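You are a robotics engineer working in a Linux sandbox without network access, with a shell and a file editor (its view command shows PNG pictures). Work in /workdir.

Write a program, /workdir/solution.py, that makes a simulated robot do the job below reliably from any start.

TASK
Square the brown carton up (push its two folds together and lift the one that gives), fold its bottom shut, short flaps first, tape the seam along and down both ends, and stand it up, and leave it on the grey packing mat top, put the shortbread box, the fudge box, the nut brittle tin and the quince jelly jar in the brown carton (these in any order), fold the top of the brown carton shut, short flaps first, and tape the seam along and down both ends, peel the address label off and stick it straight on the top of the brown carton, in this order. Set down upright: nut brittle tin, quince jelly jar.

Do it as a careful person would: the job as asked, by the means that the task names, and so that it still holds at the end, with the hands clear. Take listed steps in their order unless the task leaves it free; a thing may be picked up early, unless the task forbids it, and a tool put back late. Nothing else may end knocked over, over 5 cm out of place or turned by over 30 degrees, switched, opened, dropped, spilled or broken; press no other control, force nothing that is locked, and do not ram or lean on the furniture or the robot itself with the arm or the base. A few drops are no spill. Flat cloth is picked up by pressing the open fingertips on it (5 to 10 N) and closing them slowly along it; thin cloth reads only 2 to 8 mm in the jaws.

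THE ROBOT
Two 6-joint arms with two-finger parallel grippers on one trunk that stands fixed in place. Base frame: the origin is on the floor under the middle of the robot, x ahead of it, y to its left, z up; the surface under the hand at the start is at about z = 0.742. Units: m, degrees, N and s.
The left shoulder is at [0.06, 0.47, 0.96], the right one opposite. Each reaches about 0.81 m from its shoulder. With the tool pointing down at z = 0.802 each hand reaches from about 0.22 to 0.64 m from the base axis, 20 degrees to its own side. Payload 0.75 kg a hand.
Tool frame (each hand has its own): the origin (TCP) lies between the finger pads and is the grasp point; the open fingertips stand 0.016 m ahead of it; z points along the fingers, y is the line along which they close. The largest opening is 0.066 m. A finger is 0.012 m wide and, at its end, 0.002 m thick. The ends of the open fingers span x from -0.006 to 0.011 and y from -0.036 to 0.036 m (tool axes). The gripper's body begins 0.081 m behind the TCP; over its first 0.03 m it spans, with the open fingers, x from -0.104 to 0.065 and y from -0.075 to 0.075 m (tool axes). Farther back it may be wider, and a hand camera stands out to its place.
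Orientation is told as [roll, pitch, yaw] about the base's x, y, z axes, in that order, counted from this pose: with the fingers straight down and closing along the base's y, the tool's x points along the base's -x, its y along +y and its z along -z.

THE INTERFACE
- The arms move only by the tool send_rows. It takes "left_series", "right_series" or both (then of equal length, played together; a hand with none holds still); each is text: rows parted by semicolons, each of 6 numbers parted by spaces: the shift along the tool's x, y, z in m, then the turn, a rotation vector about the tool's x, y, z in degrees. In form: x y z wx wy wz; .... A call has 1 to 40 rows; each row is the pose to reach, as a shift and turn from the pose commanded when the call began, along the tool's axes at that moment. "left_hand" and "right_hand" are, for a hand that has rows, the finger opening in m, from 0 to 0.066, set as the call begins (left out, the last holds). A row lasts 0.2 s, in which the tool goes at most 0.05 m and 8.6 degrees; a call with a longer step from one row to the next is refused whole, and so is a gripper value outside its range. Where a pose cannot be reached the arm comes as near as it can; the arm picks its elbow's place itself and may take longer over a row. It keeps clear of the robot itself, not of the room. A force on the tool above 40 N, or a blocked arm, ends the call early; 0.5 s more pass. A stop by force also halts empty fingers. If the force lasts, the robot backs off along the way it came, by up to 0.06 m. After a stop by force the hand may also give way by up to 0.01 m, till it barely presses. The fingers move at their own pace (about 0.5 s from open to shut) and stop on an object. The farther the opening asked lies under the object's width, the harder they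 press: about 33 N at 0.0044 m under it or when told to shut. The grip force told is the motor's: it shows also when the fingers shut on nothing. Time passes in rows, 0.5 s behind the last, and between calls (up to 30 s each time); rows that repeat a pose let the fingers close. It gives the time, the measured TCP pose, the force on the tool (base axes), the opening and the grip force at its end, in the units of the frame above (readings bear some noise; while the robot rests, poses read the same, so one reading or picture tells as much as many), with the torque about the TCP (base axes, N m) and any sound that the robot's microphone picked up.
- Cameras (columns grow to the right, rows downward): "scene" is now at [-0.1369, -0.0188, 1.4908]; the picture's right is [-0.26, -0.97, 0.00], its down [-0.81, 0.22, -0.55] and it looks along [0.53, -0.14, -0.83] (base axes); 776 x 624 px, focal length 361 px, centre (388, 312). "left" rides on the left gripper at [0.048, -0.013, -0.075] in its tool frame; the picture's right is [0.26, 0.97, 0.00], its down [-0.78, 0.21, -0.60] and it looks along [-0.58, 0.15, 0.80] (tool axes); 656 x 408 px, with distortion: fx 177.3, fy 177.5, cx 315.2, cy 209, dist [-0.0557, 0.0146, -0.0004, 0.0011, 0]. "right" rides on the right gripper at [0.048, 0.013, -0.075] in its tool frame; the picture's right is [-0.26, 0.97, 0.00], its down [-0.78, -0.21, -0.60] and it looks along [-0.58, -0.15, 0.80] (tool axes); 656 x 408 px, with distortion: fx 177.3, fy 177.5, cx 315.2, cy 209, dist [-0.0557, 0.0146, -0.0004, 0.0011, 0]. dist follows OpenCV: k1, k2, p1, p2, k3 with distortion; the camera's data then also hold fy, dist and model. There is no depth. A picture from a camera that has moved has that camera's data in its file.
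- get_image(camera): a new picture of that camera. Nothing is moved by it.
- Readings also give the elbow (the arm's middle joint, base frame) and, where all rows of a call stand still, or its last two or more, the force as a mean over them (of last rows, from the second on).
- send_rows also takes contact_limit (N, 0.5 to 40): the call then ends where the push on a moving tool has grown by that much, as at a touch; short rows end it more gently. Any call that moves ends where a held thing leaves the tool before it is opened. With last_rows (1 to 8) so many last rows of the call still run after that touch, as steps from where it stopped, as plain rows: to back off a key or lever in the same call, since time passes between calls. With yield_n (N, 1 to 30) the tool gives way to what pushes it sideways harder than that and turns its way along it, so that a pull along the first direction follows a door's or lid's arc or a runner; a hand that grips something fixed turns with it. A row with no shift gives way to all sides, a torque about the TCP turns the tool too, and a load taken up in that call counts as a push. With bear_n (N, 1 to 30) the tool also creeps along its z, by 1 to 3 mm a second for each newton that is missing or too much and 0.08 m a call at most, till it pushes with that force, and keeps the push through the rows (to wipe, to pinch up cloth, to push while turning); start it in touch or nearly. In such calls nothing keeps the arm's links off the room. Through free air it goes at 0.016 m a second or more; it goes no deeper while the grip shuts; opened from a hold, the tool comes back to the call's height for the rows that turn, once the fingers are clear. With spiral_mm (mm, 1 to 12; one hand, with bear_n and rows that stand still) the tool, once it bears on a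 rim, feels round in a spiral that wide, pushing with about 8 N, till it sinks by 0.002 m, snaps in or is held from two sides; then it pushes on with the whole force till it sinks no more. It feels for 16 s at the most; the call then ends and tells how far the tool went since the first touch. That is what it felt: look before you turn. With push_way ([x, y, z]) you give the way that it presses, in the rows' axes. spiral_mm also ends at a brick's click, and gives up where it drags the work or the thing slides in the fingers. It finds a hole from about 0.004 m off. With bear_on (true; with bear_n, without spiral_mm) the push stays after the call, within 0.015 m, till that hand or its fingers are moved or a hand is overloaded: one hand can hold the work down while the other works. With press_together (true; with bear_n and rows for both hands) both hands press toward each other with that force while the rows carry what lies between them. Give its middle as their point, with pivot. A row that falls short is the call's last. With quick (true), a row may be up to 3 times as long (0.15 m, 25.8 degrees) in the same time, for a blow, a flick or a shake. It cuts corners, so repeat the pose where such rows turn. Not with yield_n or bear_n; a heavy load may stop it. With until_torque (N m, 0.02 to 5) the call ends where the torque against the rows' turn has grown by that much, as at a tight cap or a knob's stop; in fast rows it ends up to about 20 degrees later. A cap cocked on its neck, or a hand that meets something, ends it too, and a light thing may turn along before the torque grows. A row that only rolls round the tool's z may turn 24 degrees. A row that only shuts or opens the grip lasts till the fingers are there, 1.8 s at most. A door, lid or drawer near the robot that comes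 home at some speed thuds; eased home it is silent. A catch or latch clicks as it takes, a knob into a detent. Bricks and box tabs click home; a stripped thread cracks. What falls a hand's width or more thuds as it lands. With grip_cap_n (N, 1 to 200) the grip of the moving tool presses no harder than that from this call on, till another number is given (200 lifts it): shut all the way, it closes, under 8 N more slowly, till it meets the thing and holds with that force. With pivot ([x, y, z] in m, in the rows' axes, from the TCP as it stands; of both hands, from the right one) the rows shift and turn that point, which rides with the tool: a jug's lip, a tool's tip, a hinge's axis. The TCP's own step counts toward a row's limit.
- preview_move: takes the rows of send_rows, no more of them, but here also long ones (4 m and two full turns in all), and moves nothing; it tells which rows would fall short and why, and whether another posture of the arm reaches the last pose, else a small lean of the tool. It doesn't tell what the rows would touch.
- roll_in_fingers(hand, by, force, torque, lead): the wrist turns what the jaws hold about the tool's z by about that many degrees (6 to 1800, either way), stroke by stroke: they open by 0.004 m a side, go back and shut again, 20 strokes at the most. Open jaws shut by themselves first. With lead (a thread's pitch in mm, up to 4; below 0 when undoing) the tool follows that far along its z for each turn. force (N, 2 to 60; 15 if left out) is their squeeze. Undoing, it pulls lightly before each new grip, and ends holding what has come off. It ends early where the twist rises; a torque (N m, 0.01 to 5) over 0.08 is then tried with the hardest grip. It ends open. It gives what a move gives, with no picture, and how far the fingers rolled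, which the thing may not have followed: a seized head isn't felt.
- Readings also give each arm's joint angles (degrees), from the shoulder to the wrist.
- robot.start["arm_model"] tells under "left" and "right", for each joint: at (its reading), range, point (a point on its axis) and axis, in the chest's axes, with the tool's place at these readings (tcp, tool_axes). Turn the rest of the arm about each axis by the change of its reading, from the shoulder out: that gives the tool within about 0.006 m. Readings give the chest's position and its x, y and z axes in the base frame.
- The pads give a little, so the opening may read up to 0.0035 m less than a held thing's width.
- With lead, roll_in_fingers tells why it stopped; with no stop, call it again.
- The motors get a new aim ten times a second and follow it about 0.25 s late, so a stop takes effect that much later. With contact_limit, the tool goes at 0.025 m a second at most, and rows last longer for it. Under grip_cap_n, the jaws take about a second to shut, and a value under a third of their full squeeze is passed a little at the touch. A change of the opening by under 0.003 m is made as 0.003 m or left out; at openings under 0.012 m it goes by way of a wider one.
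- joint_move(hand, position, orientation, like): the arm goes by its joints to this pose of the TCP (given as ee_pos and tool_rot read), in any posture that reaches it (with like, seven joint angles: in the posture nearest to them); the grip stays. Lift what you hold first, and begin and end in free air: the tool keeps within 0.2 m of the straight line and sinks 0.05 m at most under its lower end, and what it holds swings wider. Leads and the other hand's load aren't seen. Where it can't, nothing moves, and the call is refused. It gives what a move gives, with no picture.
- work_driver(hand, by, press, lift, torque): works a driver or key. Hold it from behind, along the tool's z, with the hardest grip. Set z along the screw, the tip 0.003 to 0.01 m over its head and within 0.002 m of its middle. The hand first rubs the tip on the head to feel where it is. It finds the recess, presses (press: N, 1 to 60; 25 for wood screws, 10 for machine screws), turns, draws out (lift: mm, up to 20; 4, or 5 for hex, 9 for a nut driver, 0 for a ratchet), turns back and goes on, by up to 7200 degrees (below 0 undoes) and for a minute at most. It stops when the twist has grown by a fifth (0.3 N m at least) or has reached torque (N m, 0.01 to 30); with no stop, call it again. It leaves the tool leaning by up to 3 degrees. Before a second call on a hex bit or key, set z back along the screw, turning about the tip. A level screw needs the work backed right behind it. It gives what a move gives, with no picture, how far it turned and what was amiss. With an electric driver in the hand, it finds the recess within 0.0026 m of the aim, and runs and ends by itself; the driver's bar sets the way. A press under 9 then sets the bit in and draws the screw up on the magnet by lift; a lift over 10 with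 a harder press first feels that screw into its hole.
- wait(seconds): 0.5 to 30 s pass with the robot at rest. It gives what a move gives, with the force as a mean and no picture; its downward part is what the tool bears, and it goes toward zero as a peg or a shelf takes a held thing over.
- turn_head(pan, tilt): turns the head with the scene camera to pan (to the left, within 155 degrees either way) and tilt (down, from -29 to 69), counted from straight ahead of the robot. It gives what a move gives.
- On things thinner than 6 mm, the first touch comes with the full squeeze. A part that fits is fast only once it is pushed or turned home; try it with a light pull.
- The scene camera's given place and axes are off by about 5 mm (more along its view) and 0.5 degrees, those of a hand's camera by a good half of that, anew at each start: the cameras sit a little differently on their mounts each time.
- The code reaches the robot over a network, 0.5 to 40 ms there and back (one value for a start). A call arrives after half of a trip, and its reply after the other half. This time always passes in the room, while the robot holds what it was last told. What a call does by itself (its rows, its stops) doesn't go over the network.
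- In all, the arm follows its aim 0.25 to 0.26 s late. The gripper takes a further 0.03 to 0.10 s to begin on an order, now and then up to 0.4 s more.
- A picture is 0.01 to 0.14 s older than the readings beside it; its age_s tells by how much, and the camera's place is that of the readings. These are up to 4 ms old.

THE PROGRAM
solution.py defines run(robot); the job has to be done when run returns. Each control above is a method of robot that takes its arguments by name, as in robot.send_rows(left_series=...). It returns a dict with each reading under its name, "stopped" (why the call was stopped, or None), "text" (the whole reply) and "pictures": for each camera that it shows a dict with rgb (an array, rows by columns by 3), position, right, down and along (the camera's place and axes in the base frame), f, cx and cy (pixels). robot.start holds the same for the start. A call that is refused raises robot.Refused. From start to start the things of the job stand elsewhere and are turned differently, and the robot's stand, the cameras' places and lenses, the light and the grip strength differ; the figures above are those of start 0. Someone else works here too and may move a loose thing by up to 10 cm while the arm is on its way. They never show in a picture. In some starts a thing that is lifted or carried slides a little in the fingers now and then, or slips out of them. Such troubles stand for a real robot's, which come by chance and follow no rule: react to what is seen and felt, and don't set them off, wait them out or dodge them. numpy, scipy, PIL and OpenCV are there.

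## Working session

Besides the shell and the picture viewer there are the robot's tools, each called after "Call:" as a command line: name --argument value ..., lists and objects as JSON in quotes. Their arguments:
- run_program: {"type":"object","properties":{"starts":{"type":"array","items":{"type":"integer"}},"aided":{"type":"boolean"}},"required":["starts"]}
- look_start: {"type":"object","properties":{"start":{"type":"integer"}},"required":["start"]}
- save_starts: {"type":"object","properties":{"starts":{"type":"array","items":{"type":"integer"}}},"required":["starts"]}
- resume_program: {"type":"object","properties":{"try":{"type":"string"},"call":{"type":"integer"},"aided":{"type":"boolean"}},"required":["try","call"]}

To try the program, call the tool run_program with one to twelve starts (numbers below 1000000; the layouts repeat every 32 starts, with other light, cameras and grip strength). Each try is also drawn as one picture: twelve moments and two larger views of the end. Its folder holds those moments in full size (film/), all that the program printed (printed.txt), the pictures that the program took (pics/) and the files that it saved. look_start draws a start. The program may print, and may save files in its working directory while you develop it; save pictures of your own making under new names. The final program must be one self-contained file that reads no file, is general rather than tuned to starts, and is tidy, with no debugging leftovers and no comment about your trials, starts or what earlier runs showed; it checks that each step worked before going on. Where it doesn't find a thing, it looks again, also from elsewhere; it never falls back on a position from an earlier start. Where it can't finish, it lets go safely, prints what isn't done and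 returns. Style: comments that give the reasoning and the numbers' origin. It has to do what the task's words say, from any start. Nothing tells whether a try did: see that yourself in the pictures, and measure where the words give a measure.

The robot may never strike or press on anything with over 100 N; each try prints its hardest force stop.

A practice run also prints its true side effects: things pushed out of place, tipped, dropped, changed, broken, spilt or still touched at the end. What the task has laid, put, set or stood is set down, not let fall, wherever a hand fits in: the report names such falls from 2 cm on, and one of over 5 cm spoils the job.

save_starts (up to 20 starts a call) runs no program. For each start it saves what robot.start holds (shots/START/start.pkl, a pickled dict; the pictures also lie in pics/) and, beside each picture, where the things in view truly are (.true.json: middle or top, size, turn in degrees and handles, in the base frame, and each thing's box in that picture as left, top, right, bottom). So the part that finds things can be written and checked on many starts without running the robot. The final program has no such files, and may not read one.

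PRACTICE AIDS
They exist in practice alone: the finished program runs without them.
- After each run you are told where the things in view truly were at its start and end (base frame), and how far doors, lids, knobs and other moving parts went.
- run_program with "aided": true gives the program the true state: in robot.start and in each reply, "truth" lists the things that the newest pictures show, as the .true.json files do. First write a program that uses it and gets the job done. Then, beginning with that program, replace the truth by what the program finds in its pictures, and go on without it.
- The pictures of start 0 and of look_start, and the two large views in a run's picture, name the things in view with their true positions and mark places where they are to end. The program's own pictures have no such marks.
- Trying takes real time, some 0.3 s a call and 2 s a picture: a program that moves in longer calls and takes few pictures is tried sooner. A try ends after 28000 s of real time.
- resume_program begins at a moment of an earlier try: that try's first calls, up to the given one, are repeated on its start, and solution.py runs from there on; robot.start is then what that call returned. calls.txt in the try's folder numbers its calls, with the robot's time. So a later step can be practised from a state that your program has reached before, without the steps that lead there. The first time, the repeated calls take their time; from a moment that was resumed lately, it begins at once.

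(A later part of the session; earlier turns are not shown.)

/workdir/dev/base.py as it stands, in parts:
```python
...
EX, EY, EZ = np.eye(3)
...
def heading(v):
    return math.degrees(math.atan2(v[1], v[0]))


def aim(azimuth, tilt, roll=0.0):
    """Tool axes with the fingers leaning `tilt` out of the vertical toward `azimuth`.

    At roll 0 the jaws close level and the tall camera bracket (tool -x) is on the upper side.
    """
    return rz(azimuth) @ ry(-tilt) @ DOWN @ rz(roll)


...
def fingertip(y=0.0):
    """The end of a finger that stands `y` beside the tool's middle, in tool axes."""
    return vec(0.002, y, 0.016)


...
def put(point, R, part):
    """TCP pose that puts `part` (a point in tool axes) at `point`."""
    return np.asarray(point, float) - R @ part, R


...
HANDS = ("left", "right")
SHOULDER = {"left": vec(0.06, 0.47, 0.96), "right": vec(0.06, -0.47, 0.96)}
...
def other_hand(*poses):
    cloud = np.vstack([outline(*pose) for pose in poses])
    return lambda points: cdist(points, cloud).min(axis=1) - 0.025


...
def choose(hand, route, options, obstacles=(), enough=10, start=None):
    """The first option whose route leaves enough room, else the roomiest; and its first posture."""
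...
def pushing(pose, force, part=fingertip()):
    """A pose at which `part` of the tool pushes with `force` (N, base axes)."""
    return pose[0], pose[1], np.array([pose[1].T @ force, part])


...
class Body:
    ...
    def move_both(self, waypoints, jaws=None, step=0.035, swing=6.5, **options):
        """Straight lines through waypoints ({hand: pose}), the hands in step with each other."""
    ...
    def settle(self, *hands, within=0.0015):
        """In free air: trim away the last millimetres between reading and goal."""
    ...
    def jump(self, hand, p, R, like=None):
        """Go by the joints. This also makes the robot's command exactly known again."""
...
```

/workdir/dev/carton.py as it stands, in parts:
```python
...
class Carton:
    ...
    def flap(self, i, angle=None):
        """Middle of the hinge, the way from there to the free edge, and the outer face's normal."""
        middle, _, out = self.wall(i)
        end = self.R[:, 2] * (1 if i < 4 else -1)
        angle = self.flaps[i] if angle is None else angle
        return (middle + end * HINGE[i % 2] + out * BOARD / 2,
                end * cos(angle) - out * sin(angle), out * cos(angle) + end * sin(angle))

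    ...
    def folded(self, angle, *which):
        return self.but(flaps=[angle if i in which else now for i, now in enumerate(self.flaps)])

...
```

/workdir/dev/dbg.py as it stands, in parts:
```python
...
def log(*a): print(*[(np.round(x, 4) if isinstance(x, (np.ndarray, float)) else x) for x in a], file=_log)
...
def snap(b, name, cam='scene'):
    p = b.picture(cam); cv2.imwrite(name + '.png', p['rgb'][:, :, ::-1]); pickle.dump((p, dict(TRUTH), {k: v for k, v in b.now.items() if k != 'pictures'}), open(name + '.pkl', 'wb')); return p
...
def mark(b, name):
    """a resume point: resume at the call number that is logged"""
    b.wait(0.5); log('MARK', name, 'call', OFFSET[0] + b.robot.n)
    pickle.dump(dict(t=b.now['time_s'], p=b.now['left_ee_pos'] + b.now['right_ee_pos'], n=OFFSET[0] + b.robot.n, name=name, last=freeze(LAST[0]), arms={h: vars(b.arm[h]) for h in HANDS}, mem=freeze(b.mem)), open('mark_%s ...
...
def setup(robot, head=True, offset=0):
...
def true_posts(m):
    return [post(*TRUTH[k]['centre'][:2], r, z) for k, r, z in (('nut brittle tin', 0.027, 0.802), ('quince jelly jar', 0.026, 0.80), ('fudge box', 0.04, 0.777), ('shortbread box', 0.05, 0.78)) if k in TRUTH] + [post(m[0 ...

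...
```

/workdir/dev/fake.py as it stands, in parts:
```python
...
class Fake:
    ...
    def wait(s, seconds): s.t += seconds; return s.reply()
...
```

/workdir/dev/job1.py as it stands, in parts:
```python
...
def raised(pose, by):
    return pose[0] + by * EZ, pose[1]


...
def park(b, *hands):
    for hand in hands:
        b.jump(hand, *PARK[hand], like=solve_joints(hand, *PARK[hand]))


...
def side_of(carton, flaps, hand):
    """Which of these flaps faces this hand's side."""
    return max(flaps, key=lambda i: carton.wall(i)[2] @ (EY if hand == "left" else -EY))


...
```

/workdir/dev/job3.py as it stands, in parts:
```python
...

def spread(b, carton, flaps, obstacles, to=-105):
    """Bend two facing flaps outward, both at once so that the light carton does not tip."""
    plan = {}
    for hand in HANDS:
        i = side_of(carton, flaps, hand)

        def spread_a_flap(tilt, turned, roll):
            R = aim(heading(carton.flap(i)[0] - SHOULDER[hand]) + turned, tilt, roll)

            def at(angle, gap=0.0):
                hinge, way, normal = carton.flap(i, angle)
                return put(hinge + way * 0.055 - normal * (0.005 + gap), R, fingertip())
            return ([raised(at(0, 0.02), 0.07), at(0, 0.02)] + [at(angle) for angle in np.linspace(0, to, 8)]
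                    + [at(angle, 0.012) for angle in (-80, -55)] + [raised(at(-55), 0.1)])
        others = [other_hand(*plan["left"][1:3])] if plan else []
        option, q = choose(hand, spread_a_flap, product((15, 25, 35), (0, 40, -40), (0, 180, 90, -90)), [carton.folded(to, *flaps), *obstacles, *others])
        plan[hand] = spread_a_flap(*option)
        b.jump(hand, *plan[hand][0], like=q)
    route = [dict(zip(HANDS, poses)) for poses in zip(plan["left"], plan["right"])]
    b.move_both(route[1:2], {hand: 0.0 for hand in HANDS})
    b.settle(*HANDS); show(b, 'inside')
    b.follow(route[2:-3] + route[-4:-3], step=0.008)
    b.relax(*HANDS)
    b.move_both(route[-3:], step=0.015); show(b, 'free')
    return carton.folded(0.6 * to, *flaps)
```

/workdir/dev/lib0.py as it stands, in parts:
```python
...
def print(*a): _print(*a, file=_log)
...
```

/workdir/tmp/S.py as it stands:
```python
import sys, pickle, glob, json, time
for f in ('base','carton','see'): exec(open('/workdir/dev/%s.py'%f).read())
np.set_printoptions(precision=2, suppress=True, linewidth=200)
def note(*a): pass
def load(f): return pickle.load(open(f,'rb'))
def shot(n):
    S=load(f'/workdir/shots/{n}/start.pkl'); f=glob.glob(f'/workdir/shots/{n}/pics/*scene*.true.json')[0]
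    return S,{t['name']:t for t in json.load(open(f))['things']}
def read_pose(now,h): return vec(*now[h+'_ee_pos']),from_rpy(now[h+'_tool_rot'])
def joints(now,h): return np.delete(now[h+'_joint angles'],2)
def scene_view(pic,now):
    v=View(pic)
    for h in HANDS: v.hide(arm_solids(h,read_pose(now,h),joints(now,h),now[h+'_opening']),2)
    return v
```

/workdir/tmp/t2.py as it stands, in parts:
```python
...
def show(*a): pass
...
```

```bash
cd /workdir; ./lg 75 170 | sed -E 's/([0-9])\.( |\])/\1\2/g'
```

```text
== runs/055_start4
resumed /workdir/runs/045_start4/mark_H.pkl
#2 H c[.424 -.152 .868] yaw-33 zt0 sk89 f91,104,91,102,1,0,0,0 | l e[1 0 -5] F[2 -2 2] w0 r e[1 1 -4] F[4 1 2] w45
l steer_the_carton room 13 (40, -10) [49 21 75 30 55 -51] 
r steer_the_carton room 15 (50, 0) [3 20 83 49 89 -105] 
#5 beside c[.424 -.152 .868] yaw-33 zt0 sk89 f91,104,91,102,1,0,2,0 | l e[-1 0 -2] F[0 0 2] w50 r e[0 1 0] F[1 -1 1] w50
#6 caged c[.425 -.154 .868] yaw-31 zt0 sk89 f91,104,91,102,1,0,0,0 | l e[3 2 0] F[-4 8 0] w50 r e[3 -4 2] F[9 -6 -1] w50
#7 steered c[.421 -.134 .868] yaw-13 zt0 sk89 f91,104,91,102,1,0,0,0 | l e[1 0 -1] F[1 -4 -2] w50 r e[3 -4 1] F[-6 -5 0] w50
#9 free c[.418 -.13 .868] yaw-13 zt0 sk89 f91,104,91,102,1,0,0,0 | l e[1 -1 0] F[2 -1 -4] w50 r e[0 -1 0] F[0 -1 -3] w50
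#12 S c[.418 -.13 .868] yaw-13 zt0 sk89 f91,104,91,102,1,0,0,0 | l e[1 -2 -5] F[3 -2 0] w50 r e[0 0 -3] F[4 0 2] w50
MARK S call 360
l roll_the_carton room 12 (12, 65, 180) [38 32 90 -74 -58 -11] 
r roll_the_carton room 16 (12, 45, 0) [12 -2 142 111 62 -8] 
#18 beside c[.418 -.13 .868] yaw-13 zt0 sk89 f91,104,91,102,1,0,0,0 | l e[0 0 -1] F[-4 2 4] w40 r e[1 0 -1] F[2 1 3] w40
#19 clamped c[.419 -.131 .868] yaw-13 zt0 sk89 f91,104,91,102,1,0,0,0 | l e[2 0 0] F[-3 10 4] w40 r e[1 0 -1] F[-4 -8 3] w40
#20 half c[.423 -.13 .923] yaw-12 zt38 sk89 f91,104,91,102,1,0,0,0 | l e[0 0 1] F[-2 9 1] w40 r e[-1 0 0] F[-2 -8 -4] w40
#21 over c[.431 -.13 .87] yaw-28 zt89 sk89 f91,104,91,100,1,0,0,0 | l e[2 0 0] F[-5 12 1] w40 r e[1 1 0] F[-6 -6 2] w40
#22 down c[.433 -.13 .86] yaw5 zt88 sk89 f91,104,91,100,1,0,0,0 | l e[3 0 2] F[-1 8 1] w40 r e[1 1 0] F[-6 -6 3] w40
#24 free c[.426 -.13 .855] yaw86 zt90 sk89 f91,104,91,100,1,0,0,0 | l e[2 1 1] F[2 -1 -4] w40 r e[-1 -1 0] F[0 0 -3] w40
#28 I1 c[.426 -.13 .855] yaw86 zt90 sk89 f91,104,91,100,1,0,0,0 | l e[2 -1 -5] F[2 -2 1] w40 r e[-1 0 -8] F[0 -1 -4] w40
MARK I1 call 376
r carry_the_carton room 14 (3, 0, 1) [89 24 109 -84 96 43] 
#31 astride c[.426 -.131 .855] yaw84 zt90 sk89 f91,104,91,100,1,1,0,0 | l e[1 -1 -6] F[2 -2 0] w40 r e[1 0 2] F[1 4 -3] w50
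#32 grip c[.424 -.13 .856] yaw131 zt91 sk89 f91,104,91,100,1,1,0,0 | l e[1 -1 -6] F[2 -2 0] w40 r e[0 0 2] F[0 1 0] w2
#33 over c[.443 -.141 .801] yaw159 zt179 sk89 f90,104,91,99,1,1,0,-5 | l e[1 0 -6] F[2 0 0] w40 r e[0 -1 -1] F[-11 -5 -3] w2
#34 down c[.442 -.139 .795] yaw159 zt180 sk89 f90,104,91,99,1,1,0,-0 | l e[1 0 -6] F[1 -1 0] w40 r e[0 0 -1] F[13 7 0] w2
#35 let go c[.442 -.139 .794] yaw159 zt180 sk89 f90,104,91,99,1,1,0,0 | l e[1 0 -6] F[2 0 0] w40 r e[0 -1 -2] F[8 4 -2] w40
#36 away c[.443 -.139 .794] yaw159 zt180 sk89 f90,104,91,99,1,1,0,0 | l e[1 0 -6] F[2 -1 1] w40 r e[0 0 -2] F[-8 -5 -1] w40
#39 I2 c[.443 -.139 .794] yaw159 zt180 sk89 f90,104,91,99,1,1,0,0 | l e[0 0 -5] F[2 0 0] w40 r e[1 0 -3] F[3 1 3] w40
MARK I2 call 387
l spread_a_flap room 21 (25, 0, 0) [62 49 30 1 75 -2] 
r spread_a_flap room 15 (15, 0, 0) [33 29 64 -1 72 2] 
#43 inside c[.442 -.139 .794] yaw159 zt180 sk89 f90,104,91,99,1,-1,0,0 | l e[0 0 -1] F[2 -2 3] w0 r e[0 0 -1] F[1 1 2] w0
#44 follow c[.437 -.136 .794] yaw158 zt180 sk89 f90,104,91,99,1,-7,0,-7 | l e[6 2 0] F[7 -11 0] w0 r e[-3 4 -1] F[-10 -4 0] w0
#45 follow c[.438 -.135 .794] yaw159 zt180 sk89 f90,104,91,99,1,-16,0,-15 | l e[8 3 3] F[8 -10 0] w0 r e[-6 8 -2] F[-10 -3 0] w0
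#46 follow c[.448 -.14 .794] yaw159 zt180 sk89 f90,104,91,99,1,-37,0,-20 | l e[4 2 -3] F[9 -10 -1] w0 r e[-3 6 1] F[-13 -4 0] w0
#47 follow c[.448 -.14 .794] yaw159 zt180 sk89 f90,104,91,99,1,-47,0,-38 | l e[0 -1 5] F[8 -8 2] w0 r e[0 3 2] F[-12 -2 1] w0
#48 follow c[.454 -.144 .794] yaw158 zt180 sk89 f90,104,91,99,1,-65,0,-51 | l e[-9 -4 2] F[4 -8 1] w0 r e[5 -3 3] F[-3 0 4] w0
#49 follow c[.477 -.153 .823] yaw157 zt163 sk89 f90,104,91,99,1,-29,0,-26 | l e[-7 -1 -2] F[0 3 0] w0 r e[6 -13 -1] F[-6 -2 2] w0
#50 follow c[.481 -.156 .828] yaw158 zt160 sk89 f90,104,91,99,1,-29,0,-24 | l e[-3 0 -6] F[0 0 3] w0 r e[2 -5 0] F[-4 -2 3] w0
#51 follow c[.489 -.16 .834] yaw158 zt155 sk89 f91,104,91,99,1,-29,0,-23 | l e[0 1 -1] F[-1 0 2] w0 r e[0 -1 -1] F[2 1 3] w0
#52 follow c[.487 -.163 .829] yaw161 zt159 sk89 f91,104,91,99,1,-29,0,-23 | l e[1 0 0] F[-2 7 0] w0 r e[-1 1 0] F[-10 -6 2] w0
#53 free c[.497 -.162 .794] yaw159 zt180 sk89 f91,104,91,98,1,-29,0,-22 | l e[0 0 0] F[2 -2 -2] w0 r e[-1 0 -2] F[-10 -5 -3] w0
#57 J1 c[.497 -.162 .794] yaw159 zt180 sk89 f90,104,91,98,1,-29,0,-22 | l e[2 -1 -5] F[3 -3 1] w0 r e[1 1 -3] F[3 1 2] w0
l spread_a_flap room -180 None None 
STUCK the left hand has no way to spread a flap
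```

```bash
cd /workdir
python3 - <<'EOF'
s=open('dev/job3.py').read()
z=s.index('def spread')
new='''def spread(b, carton, flaps, obstacles, to=-98):
    """Bend two facing flaps outward, both at once so that the light carton does not tip."""
    plan = {}
    for hand in HANDS:
        i = side_of(carton, flaps, hand)

        def spread_a_flap(tilt, turned, roll):
            R = aim(heading(carton.flap(i)[0] - SHOULDER[hand]) + turned, tilt, roll)

            def at(angle, gap=0.0):
                hinge, way, normal = carton.flap(i, angle)
                lever = np.interp(-angle, (0, 45, 90), (0.064, 0.05, 0.044))
                pose = put(hinge + way * lever - normal * (0.005 + gap), R, fingertip())
                return pushing(pose, 0 * EZ if gap else -normal * FLAP_SPRING[i % 2] * angle / lever)
            return ([raised(at(0, 0.02), 0.06), at(0, 0.02)] + [at(angle) for angle in np.linspace(0, to, 7)]
                    + [at(angle, 0.005) for angle in (-70, -45)] + [raised(at(-45, 0.005), 0.1)])
        others = [other_hand(*[pose[:2] for pose in plan["left"][1:3]])] if plan else []
        option, q = choose(hand, spread_a_flap, product((15, 25, 35), (0, 40, -40), (0, 180, 90, -90)), [carton.folded(to, *flaps), *obstacles, *others])
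        plan[hand] = spread_a_flap(*option)
        b.jump(hand, *plan[hand][0], like=q)
    route = [dict(zip(HANDS, poses)) for poses in zip(plan["left"], plan["right"])]
    b.move_both(route[1:2], {hand: 0.0 for hand in HANDS})
    b.settle(*HANDS); show(b, 'inside')
    for w in route[2:-3]:
        b.move_both([w], step=0.008); show(b, 'out')
    b.wait(1)
    b.move_both(route[-3:], step=0.015); show(b, 'free')
    return carton.folded(0.7 * (to + 22), *flaps)


FLAP_SPRING = (0.007, 0.005)  # N m a degree, long and short flaps
'''
open('dev/job3.py','w').write(s[:z]+new)
EOF
cat > dev/e20.py <<'EOF'


look = true_carton
def run(robot):
    b = setup(robot, False); m = (0.46, -0.16); posts = true_posts(m)
    try:
        c = look(b, b.mem['c']); show(b, 'I2')
        c = spread(b, c, (1, 3), posts); park(b, *HANDS); c = look(b, c); show(b, 'J1')
        c = spread(b, c, (0, 2), posts); park(b, *HANDS); snap(b, 'J2'); c = look(b, c); show(b, 'J2'); b.mem['c'] = c; mark(b, 'J')
    except Stuck as e: log('STUCK', e)
EOF
./mk job1 job2 job3 e20; MARK=I2 python3 dev/fake.py 4; grep -v '^#' tmp/fake/log.txt | cut -c1-200
```

```text
fake 4 ok: calls 33 time 45
resumed /workdir/runs/055_start4/mark_I2.pkl
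l spread_a_flap room 21 (25, 0, 0) [62 49 31  1 75 -2] 
r spread_a_flap room 15 (15, 0, 0) [33 29 65 -1 71  2] 
l spread_a_flap room 20 (35, 0, 0) [55 50 32 -1 63  2] 
r spread_a_flap room 14 (15, 40, 180) [ 33  13  89  11  67 133] 
MARK J call 422
```

Call:
resume_program --try "055_start4" --call 387 --aided true

```text
start 4: the program ran to its end; ended at 538 s after 39 calls; force stops 0; side effects: none; picture: runs/056_start4/film.png
truly, at the start (base frame, m): grey packing mat top top [0.46, -0.16, 0.741], turned -90.0 degrees; shortbread box middle [0.419, 0.221, 0.76], turned -85.0 degrees; brown carton inside top [0.415, -0.085, 0.82], turned -90.0 degrees; fudge box middle [0.31, 0.113, 0.758], turned 94.0 degrees; nut brittle tin middle [0.491, 0.116, 0.771], turned -117.0 degrees; quince jelly jar middle [0.486, 0.243, 0.769], turned -96.0 degrees; address label middle [0.58, 0.15, 0.815], turned -90.0 degrees; brown carton left bottom flap middle [0.375, -0.05, 0.75], turned to 0.0 degrees (shut 90.0, open 0.0); brown carton front bottom flap middle [0.371, -0.085, 0.743], turned to 0.0 degrees (shut 90.0, open 0.0); brown carton back bottom flap middle [0.371, -0.235, 0.752], turned to 0.0 degrees (shut 90.0, open 0.0); brown carton left wall middle [0.46, -0.05, 0.75], turned to 2.0 degrees (shut 90.0, open 0.0); brown carton back wall middle [0.46, -0.235, 0.752], turned to 178.0 degrees (shut 90.0, open 0.0); label feeder middle [0.606, 0.15, 0.777], turned -90.0 degrees; brown carton left top flap middle [0.545, -0.05, 0.75], turned to 0.0 degrees (shut 90.0, open 0.0); brown carton front top flap middle [0.549, -0.085, 0.743], turned to 0.0 degrees (shut 90.0, open 0.0)
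truly, at the end (base frame, m): brown carton middle [0.413, -0.213, 0.794], turned 159.0 degrees; grey packing mat top top [0.46, -0.16, 0.741], turned -90.0 degrees; shortbread box middle [0.419, 0.221, 0.76], turned -85.0 degrees; brown carton inside top [0.441, -0.141, 0.749], turned 159.0 degrees; fudge box middle [0.31, 0.113, 0.758], turned 94.0 degrees; nut brittle tin middle [0.491, 0.116, 0.771], turned -117.0 degrees; quince jelly jar middle [0.486, 0.243, 0.769], turned -96.0 degrees; address label middle [0.58, 0.15, 0.815], turned -90.0 degrees; brown carton front top flap middle [0.402, -0.241, 0.868], turned to -52.3 degrees (shut 90.0, open 0.0); red tape gun middle [0.485, -0.47, 0.769], turned 25.0 degrees; brown carton right top flap middle [0.306, -0.09, 0.863], turned to -53.7 degrees (shut 90.0, open 0.0); brown carton left top flap middle [0.573, -0.192, 0.863], turned to -55.0 degrees (shut 90.0, open 0.0); brown carton right wall middle [0.335, -0.1, 0.794], turned to 88.8 degrees (shut 90.0, open 0.0); brown carton front bottom flap middle [0.427, -0.177, 0.743], turned to 90.2 degrees (shut 90.0, open 0.0); brown carton left wall middle [0.544, -0.181, 0.794], turned to 88.8 degrees (shut 90.0, open 0.0); yellow dot key middle [0.321, -0.755, 0.749], turned 0.0 degrees
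truly, parts that move: brown carton left bottom flap turns from 90 (shut) to 0 (open) degrees: 0 at the start, 0 to 102.3 on the way, 98.7 at the end; brown carton front bottom flap turns from 90 (shut) to 0 (open) degrees: 0 at the start, 0 to 90.6 on the way, 90.2 at the end; brown carton back bottom flap turns from 90 (shut) to 0 (open) degrees: 0 at the start, 0 to 91 on the way, 90.6 at the end; brown carton left wall turns from 90 (shut) to 0 (open) degrees: 2 at the start, 2 to 88.9 on the way, 88.8 at the end; brown carton back wall turns from 90 (shut) to 0 (open) degrees: 178 at the start, 91.1 to 178 on the way, 91.2 at the end; brown carton left top flap turns from 90 (shut) to 0 (open) degrees: 0 at the start, -103.7 to 0.2 on the way, -55 at the end; brown carton front top flap turns from 90 (shut) to 0 (open) degrees: 0 at the start, -98.1 to 1 on the way, -52.3 at the end; brown carton back top flap turns from 90 (shut) to 0 (open) degrees: 1.9 at the start, -101.5 to 1.9 on the way, -54.5 at the end
```

```bash
cd /workdir; ./lg 75 170 | sed -E 's/([0-9])\.( |\])/\1\2/g; s/ sk89 f9.,10.,9.,[0-9]+,/ /'
```

```text
== runs/056_start4
resumed /workdir/runs/055_start4/mark_I2.pkl
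#2 I2 c[.443 -.139 .794] yaw159 zt180 1,1,0,0 | l e[0 0 -5] F[1 -1 1] w40 r e[1 0 -4] F[4 0 2] w40
l spread_a_flap room 21 (25, 0, 0) [62 49 31 1 75 -2] 
r spread_a_flap room 15 (15, 0, 0) [33 29 65 -1 71 2] 
#7 inside c[.442 -.139 .794] yaw159 zt180 1,0,0,0 | l e[1 1 0] F[6 -13 0] w0 r e[0 0 -1] F[1 1 2] w0
#8 out c[.44 -.138 .794] yaw159 zt180 1,-4,0,-3 | l e[5 2 2] F[6 -10 -1] w0 r e[-2 2 -1] F[-8 -4 -1] w0
#9 out c[.441 -.137 .794] yaw159 zt180 1,-16,0,-15 | l e[7 2 6] F[6 -11 2] w0 r e[-4 5 1] F[-9 -2 1] w0
#10 out c[.44 -.137 .794] yaw159 zt180 1,-27,0,-29 | l e[5 3 10] F[6 -5 5] w0 r e[-3 7 2] F[-10 -2 3] w0
#11 out c[.441 -.139 .794] yaw159 zt180 1,-42,0,-45 | l e[0 1 11] F[5 -6 3] w0 r e[-1 4 2] F[-8 -1 4] w0
#12 out c[.441 -.139 .794] yaw159 zt180 1,-60,0,-63 | l e[-1 2 7] F[5 -6 2] w0 r e[2 1 0] F[-7 -2 3] w0
#13 out c[.441 -.139 .794] yaw159 zt180 1,-85,0,-79 | l e[-4 3 -4] F[1 -1 6] w0 r e[1 -1 0] F[3 2 7] w0
#14 out c[.441 -.139 .794] yaw159 zt180 1,-100,0,-102 | l e[-4 4 -5] F[-2 -2 5] w0 r e[-2 -2 -5] F[3 1 7] w0
#16 free c[.442 -.138 .794] yaw159 zt180 1,-54,0,-55 | l e[1 1 0] F[1 -1 -4] w0 r e[0 -1 -1] F[-10 -5 -3] w0
#19 J1 c[.442 -.138 .794] yaw159 zt180 1,-54,0,-55 | l e[1 -1 -5] F[3 -1 1] w0 r e[2 2 -3] F[4 2 2] w0
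l spread_a_flap room 20 (35, 0, 0) [55 50 33 -1 62 2] 
r spread_a_flap room 14 (15, 40, 180) [33 13 89 11 67 133] 
#25 inside c[.442 -.138 .794] yaw159 zt180 1,-54,0,-55 | l e[1 0 5] F[-3 4 -1] w0 r e[0 0 -1] F[1 0 2] w0
#26 out c[.44 -.139 .794] yaw159 zt180 -3,-54,-2,-55 | l e[-4 -5 6] F[8 -12 0] w0 r e[-1 3 1] F[7 5 0] w0
#27 out c[.44 -.139 .794] yaw159 zt180 -15,-54,-13,-55 | l e[-7 -8 10] F[6 -14 1] w0 r e[-1 5 5] F[7 7 3] w0
#28 out c[.44 -.139 .794] yaw159 zt180 -28,-54,-24,-55 | l e[-6 -6 15] F[3 -10 5] w0 r e[-1 2 8] F[2 5 6] w0
#29 out c[.44 -.141 .794] yaw158 zt180 -41,-54,-41,-55 | l e[0 0 15] F[2 -7 5] w0 r e[0 0 7] F[4 6 4] w0
#30 out c[.44 -.141 .794] yaw159 zt180 -66,-54,-59,-55 | l e[2 5 11] F[2 -5 5] w0 r e[0 -4 -2] F[2 4 7] w0
#31 out c[.44 -.141 .794] yaw158 zt180 -83,-54,-85,-55 | l e[1 6 -3] F[1 -2 6] w0 r e[-1 -5 -4] F[1 2 7] w0
#32 out c[.44 -.14 .794] yaw159 zt180 -98,-54,-101,-55 | l e[-1 6 -6] F[4 -1 7] w0 r e[-1 -5 -4] F[2 -1 7] w0
#34 free c[.439 -.141 .794] yaw159 zt180 -52,-54,-54,-55 | l e[-1 -1 4] F[-3 3 -2] w0 r e[0 0 0] F[0 1 -4] w0
#38 J2 c[.439 -.141 .794] yaw159 zt180 -52,-54,-54,-55 | l e[1 -2 -5] F[3 -2 0] w0 r e[2 2 -3] F[4 1 2] w0
MARK J call 426
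```

```bash
cd /workdir
python3 - <<'EOF'
exec(open('/workdir/tmp/S.py').read())
import collections
sz=collections.defaultdict(set)
for n in range(32):
    T={}
    for f in glob.glob(f'/workdir/shots/{n}/pics/*.true.json'):
        for t in json.load(open(f))['things']: T[t['name']]=t
    m=T['grey packing mat top']['top']; o=''
    for k in ('shortbread box','fudge box','nut brittle tin','quince jelly jar','label feeder','address label'):
        t=T.get(k)
        if t: sz[k].add(tuple(t['size'])); o+=' %s(%d,%d%s)'%(k[0],t['centre'][0]*100,t['centre'][1]*100,'' if k[0] in 'nq' else ',%d'%t['yaw']) if k[0]!='a' else ''
    print(n,'m(%d,%d)'%(m[0]*100,m[1]*100),o)
print(dict(sz))
EOF
```

```text
0 m(41,-16)  s(31,20,125) f(30,10,4) n(40,7) q(45,23) l(55,15,-90)
1 m(51,-21)  s(50,15,-5) f(42,7,-5) n(52,4) q(32,-3)
2 m(46,-16)  s(35,21,-160) f(35,11,-158) n(45,10) q(48,21) l(62,13,-112)
3 m(46,-11)  s(37,25,-2) f(31,15,25) n(42,12) q(48,27) l(60,20,-90)
4 m(46,-16)  s(41,22,-85) f(31,11,94) n(49,11) q(48,24) l(60,15,-90)
5 m(41,-21)  s(32,16,-1) f(30,5,0) n(44,5) q(45,12)
6 m(46,-16)  s(34,22,-4) f(34,13,-78) n(42,11) q(43,19) l(58,16,-120)
7 m(46,-16)  s(35,20,159) f(31,10,132) n(46,10) q(47,20)
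8 m(46,-21)  s(34,14,-36) f(33,3,79) n(65,-12) q(47,14) l(60,9,-115)
9 m(46,-16)  s(39,21,-14) f(38,11,2) n(48,12) q(50,20) l(68,13,-72)
10 m(41,-26)  s(31,12,4) f(33,1,-28) n(42,0) q(42,10) l(57,4,-95)
11 m(41,-21)  s(30,15,-89) f(29,4,10) n(47,7) q(45,18)
12 m(46,-16)  s(37,18,-3) f(35,11,3) n(45,10) q(54,18)
13 m(41,-21)  s(35,15,164) f(33,3,-1) n(60,-7) q(47,6)
14 m(41,-6)  s(32,30,-2) f(28,20,89) n(40,20) q(43,30)
15 m(46,-26)  s(36,8,-4) f(30,0,87) n(41,0) q(47,10)
16 m(51,-16)  s(38,19,-84) f(39,7,177) n(56,7) q(52,16)
17 m(46,-16)  s(39,18,66) f(32,7,0) n(53,13) q(50,21)
18 m(51,-21)  s(41,17,162) f(38,6,44) n(48,6) q(53,14)
19 m(46,-16)  s(34,22,33) f(38,10,106) n(50,11) q(52,21)
20 m(46,-21)  s(34,15,-57) f(33,3,106) n(49,9) q(49,17)
21 m(46,-21)  s(35,15,-49) f(32,4,24) n(50,6) q(46,15)
22 m(46,-16)  s(38,21,13) f(34,12,151) n(47,9) q(50,17) l(64,17,-76)
23 m(51,-6)  s(43,33,176) f(38,23,139) n(52,21) q(55,32) l(68,24,-77)
24 m(46,-26)  s(31,11,-103) f(34,-2,-153) n(47,3) q(39,9)
25 m(46,-16)  s(38,21,134) f(34,9,146) n(47,10) q(48,20) l(60,15,-90)
26 m(46,-11)  s(31,21,80) f(44,14,-69) n(62,6) q(51,30)
27 m(46,-16)  s(36,20,11) f(32,10,-6) n(45,10) q(50,22)
28 m(46,-11)  s(35,24,-18) f(36,14,-1) n(45,15) q(49,25) l(61,21,-124)
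29 m(46,-26)  s(31,10,103) f(36,-1,-86) n(64,-6) q(40,7) l(58,7,-123)
30 m(46,-26)  s(37,10,-2) f(33,0,-140) n(44,0) q(48,12)
31 m(51,-11)  s(39,28,-22) f(37,14,43) n(50,16) q(51,25)
{'shortbread box': {(0.11, 0.046, 0.04)}, 'fudge box': {(0.075, 0.05, 0.036)}, 'nut brittle tin': {(0.051, 0.051, 0.062)}, 'quince jelly jar': {(0.048, 0.048, 0.058)}, 'label feeder': {(0.12, 0.118, 0.075)}, 'address label': {(0.076, 0.114, 0.0)}}
```

```bash
cd /workdir && ls && wc -l dev/*.py
```

```text
__pycache__
dev
lg
mk
pics
runs
shots
solution.py
start0
tmp
   530 dev/base.py
    89 dev/carton.py
   136 dev/dbg.py
    16 dev/e1.py
    15 dev/e10.py
    20 dev/e11.py
    10 dev/e12.py
    10 dev/e13.py
    12 dev/e14.py
    26 dev/e15.py
    22 dev/e16.py
    28 dev/e17.py
    17 dev/e18.py
    24 dev/e19.py
    11 dev/e2.py
    10 dev/e20.py
    20 dev/e3.py
    33 dev/e4.py
    24 dev/e5.py
    61 dev/e6.py
    56 dev/e7.py
    37 dev/e8.py
    40 dev/e9.py
    41 dev/fake.py
   286 dev/job1.py
    55 dev/job2.py
   103 dev/job3.py
    34 dev/kin.py
    83 dev/lib0.py
   212 dev/see.py
  2061 total
```

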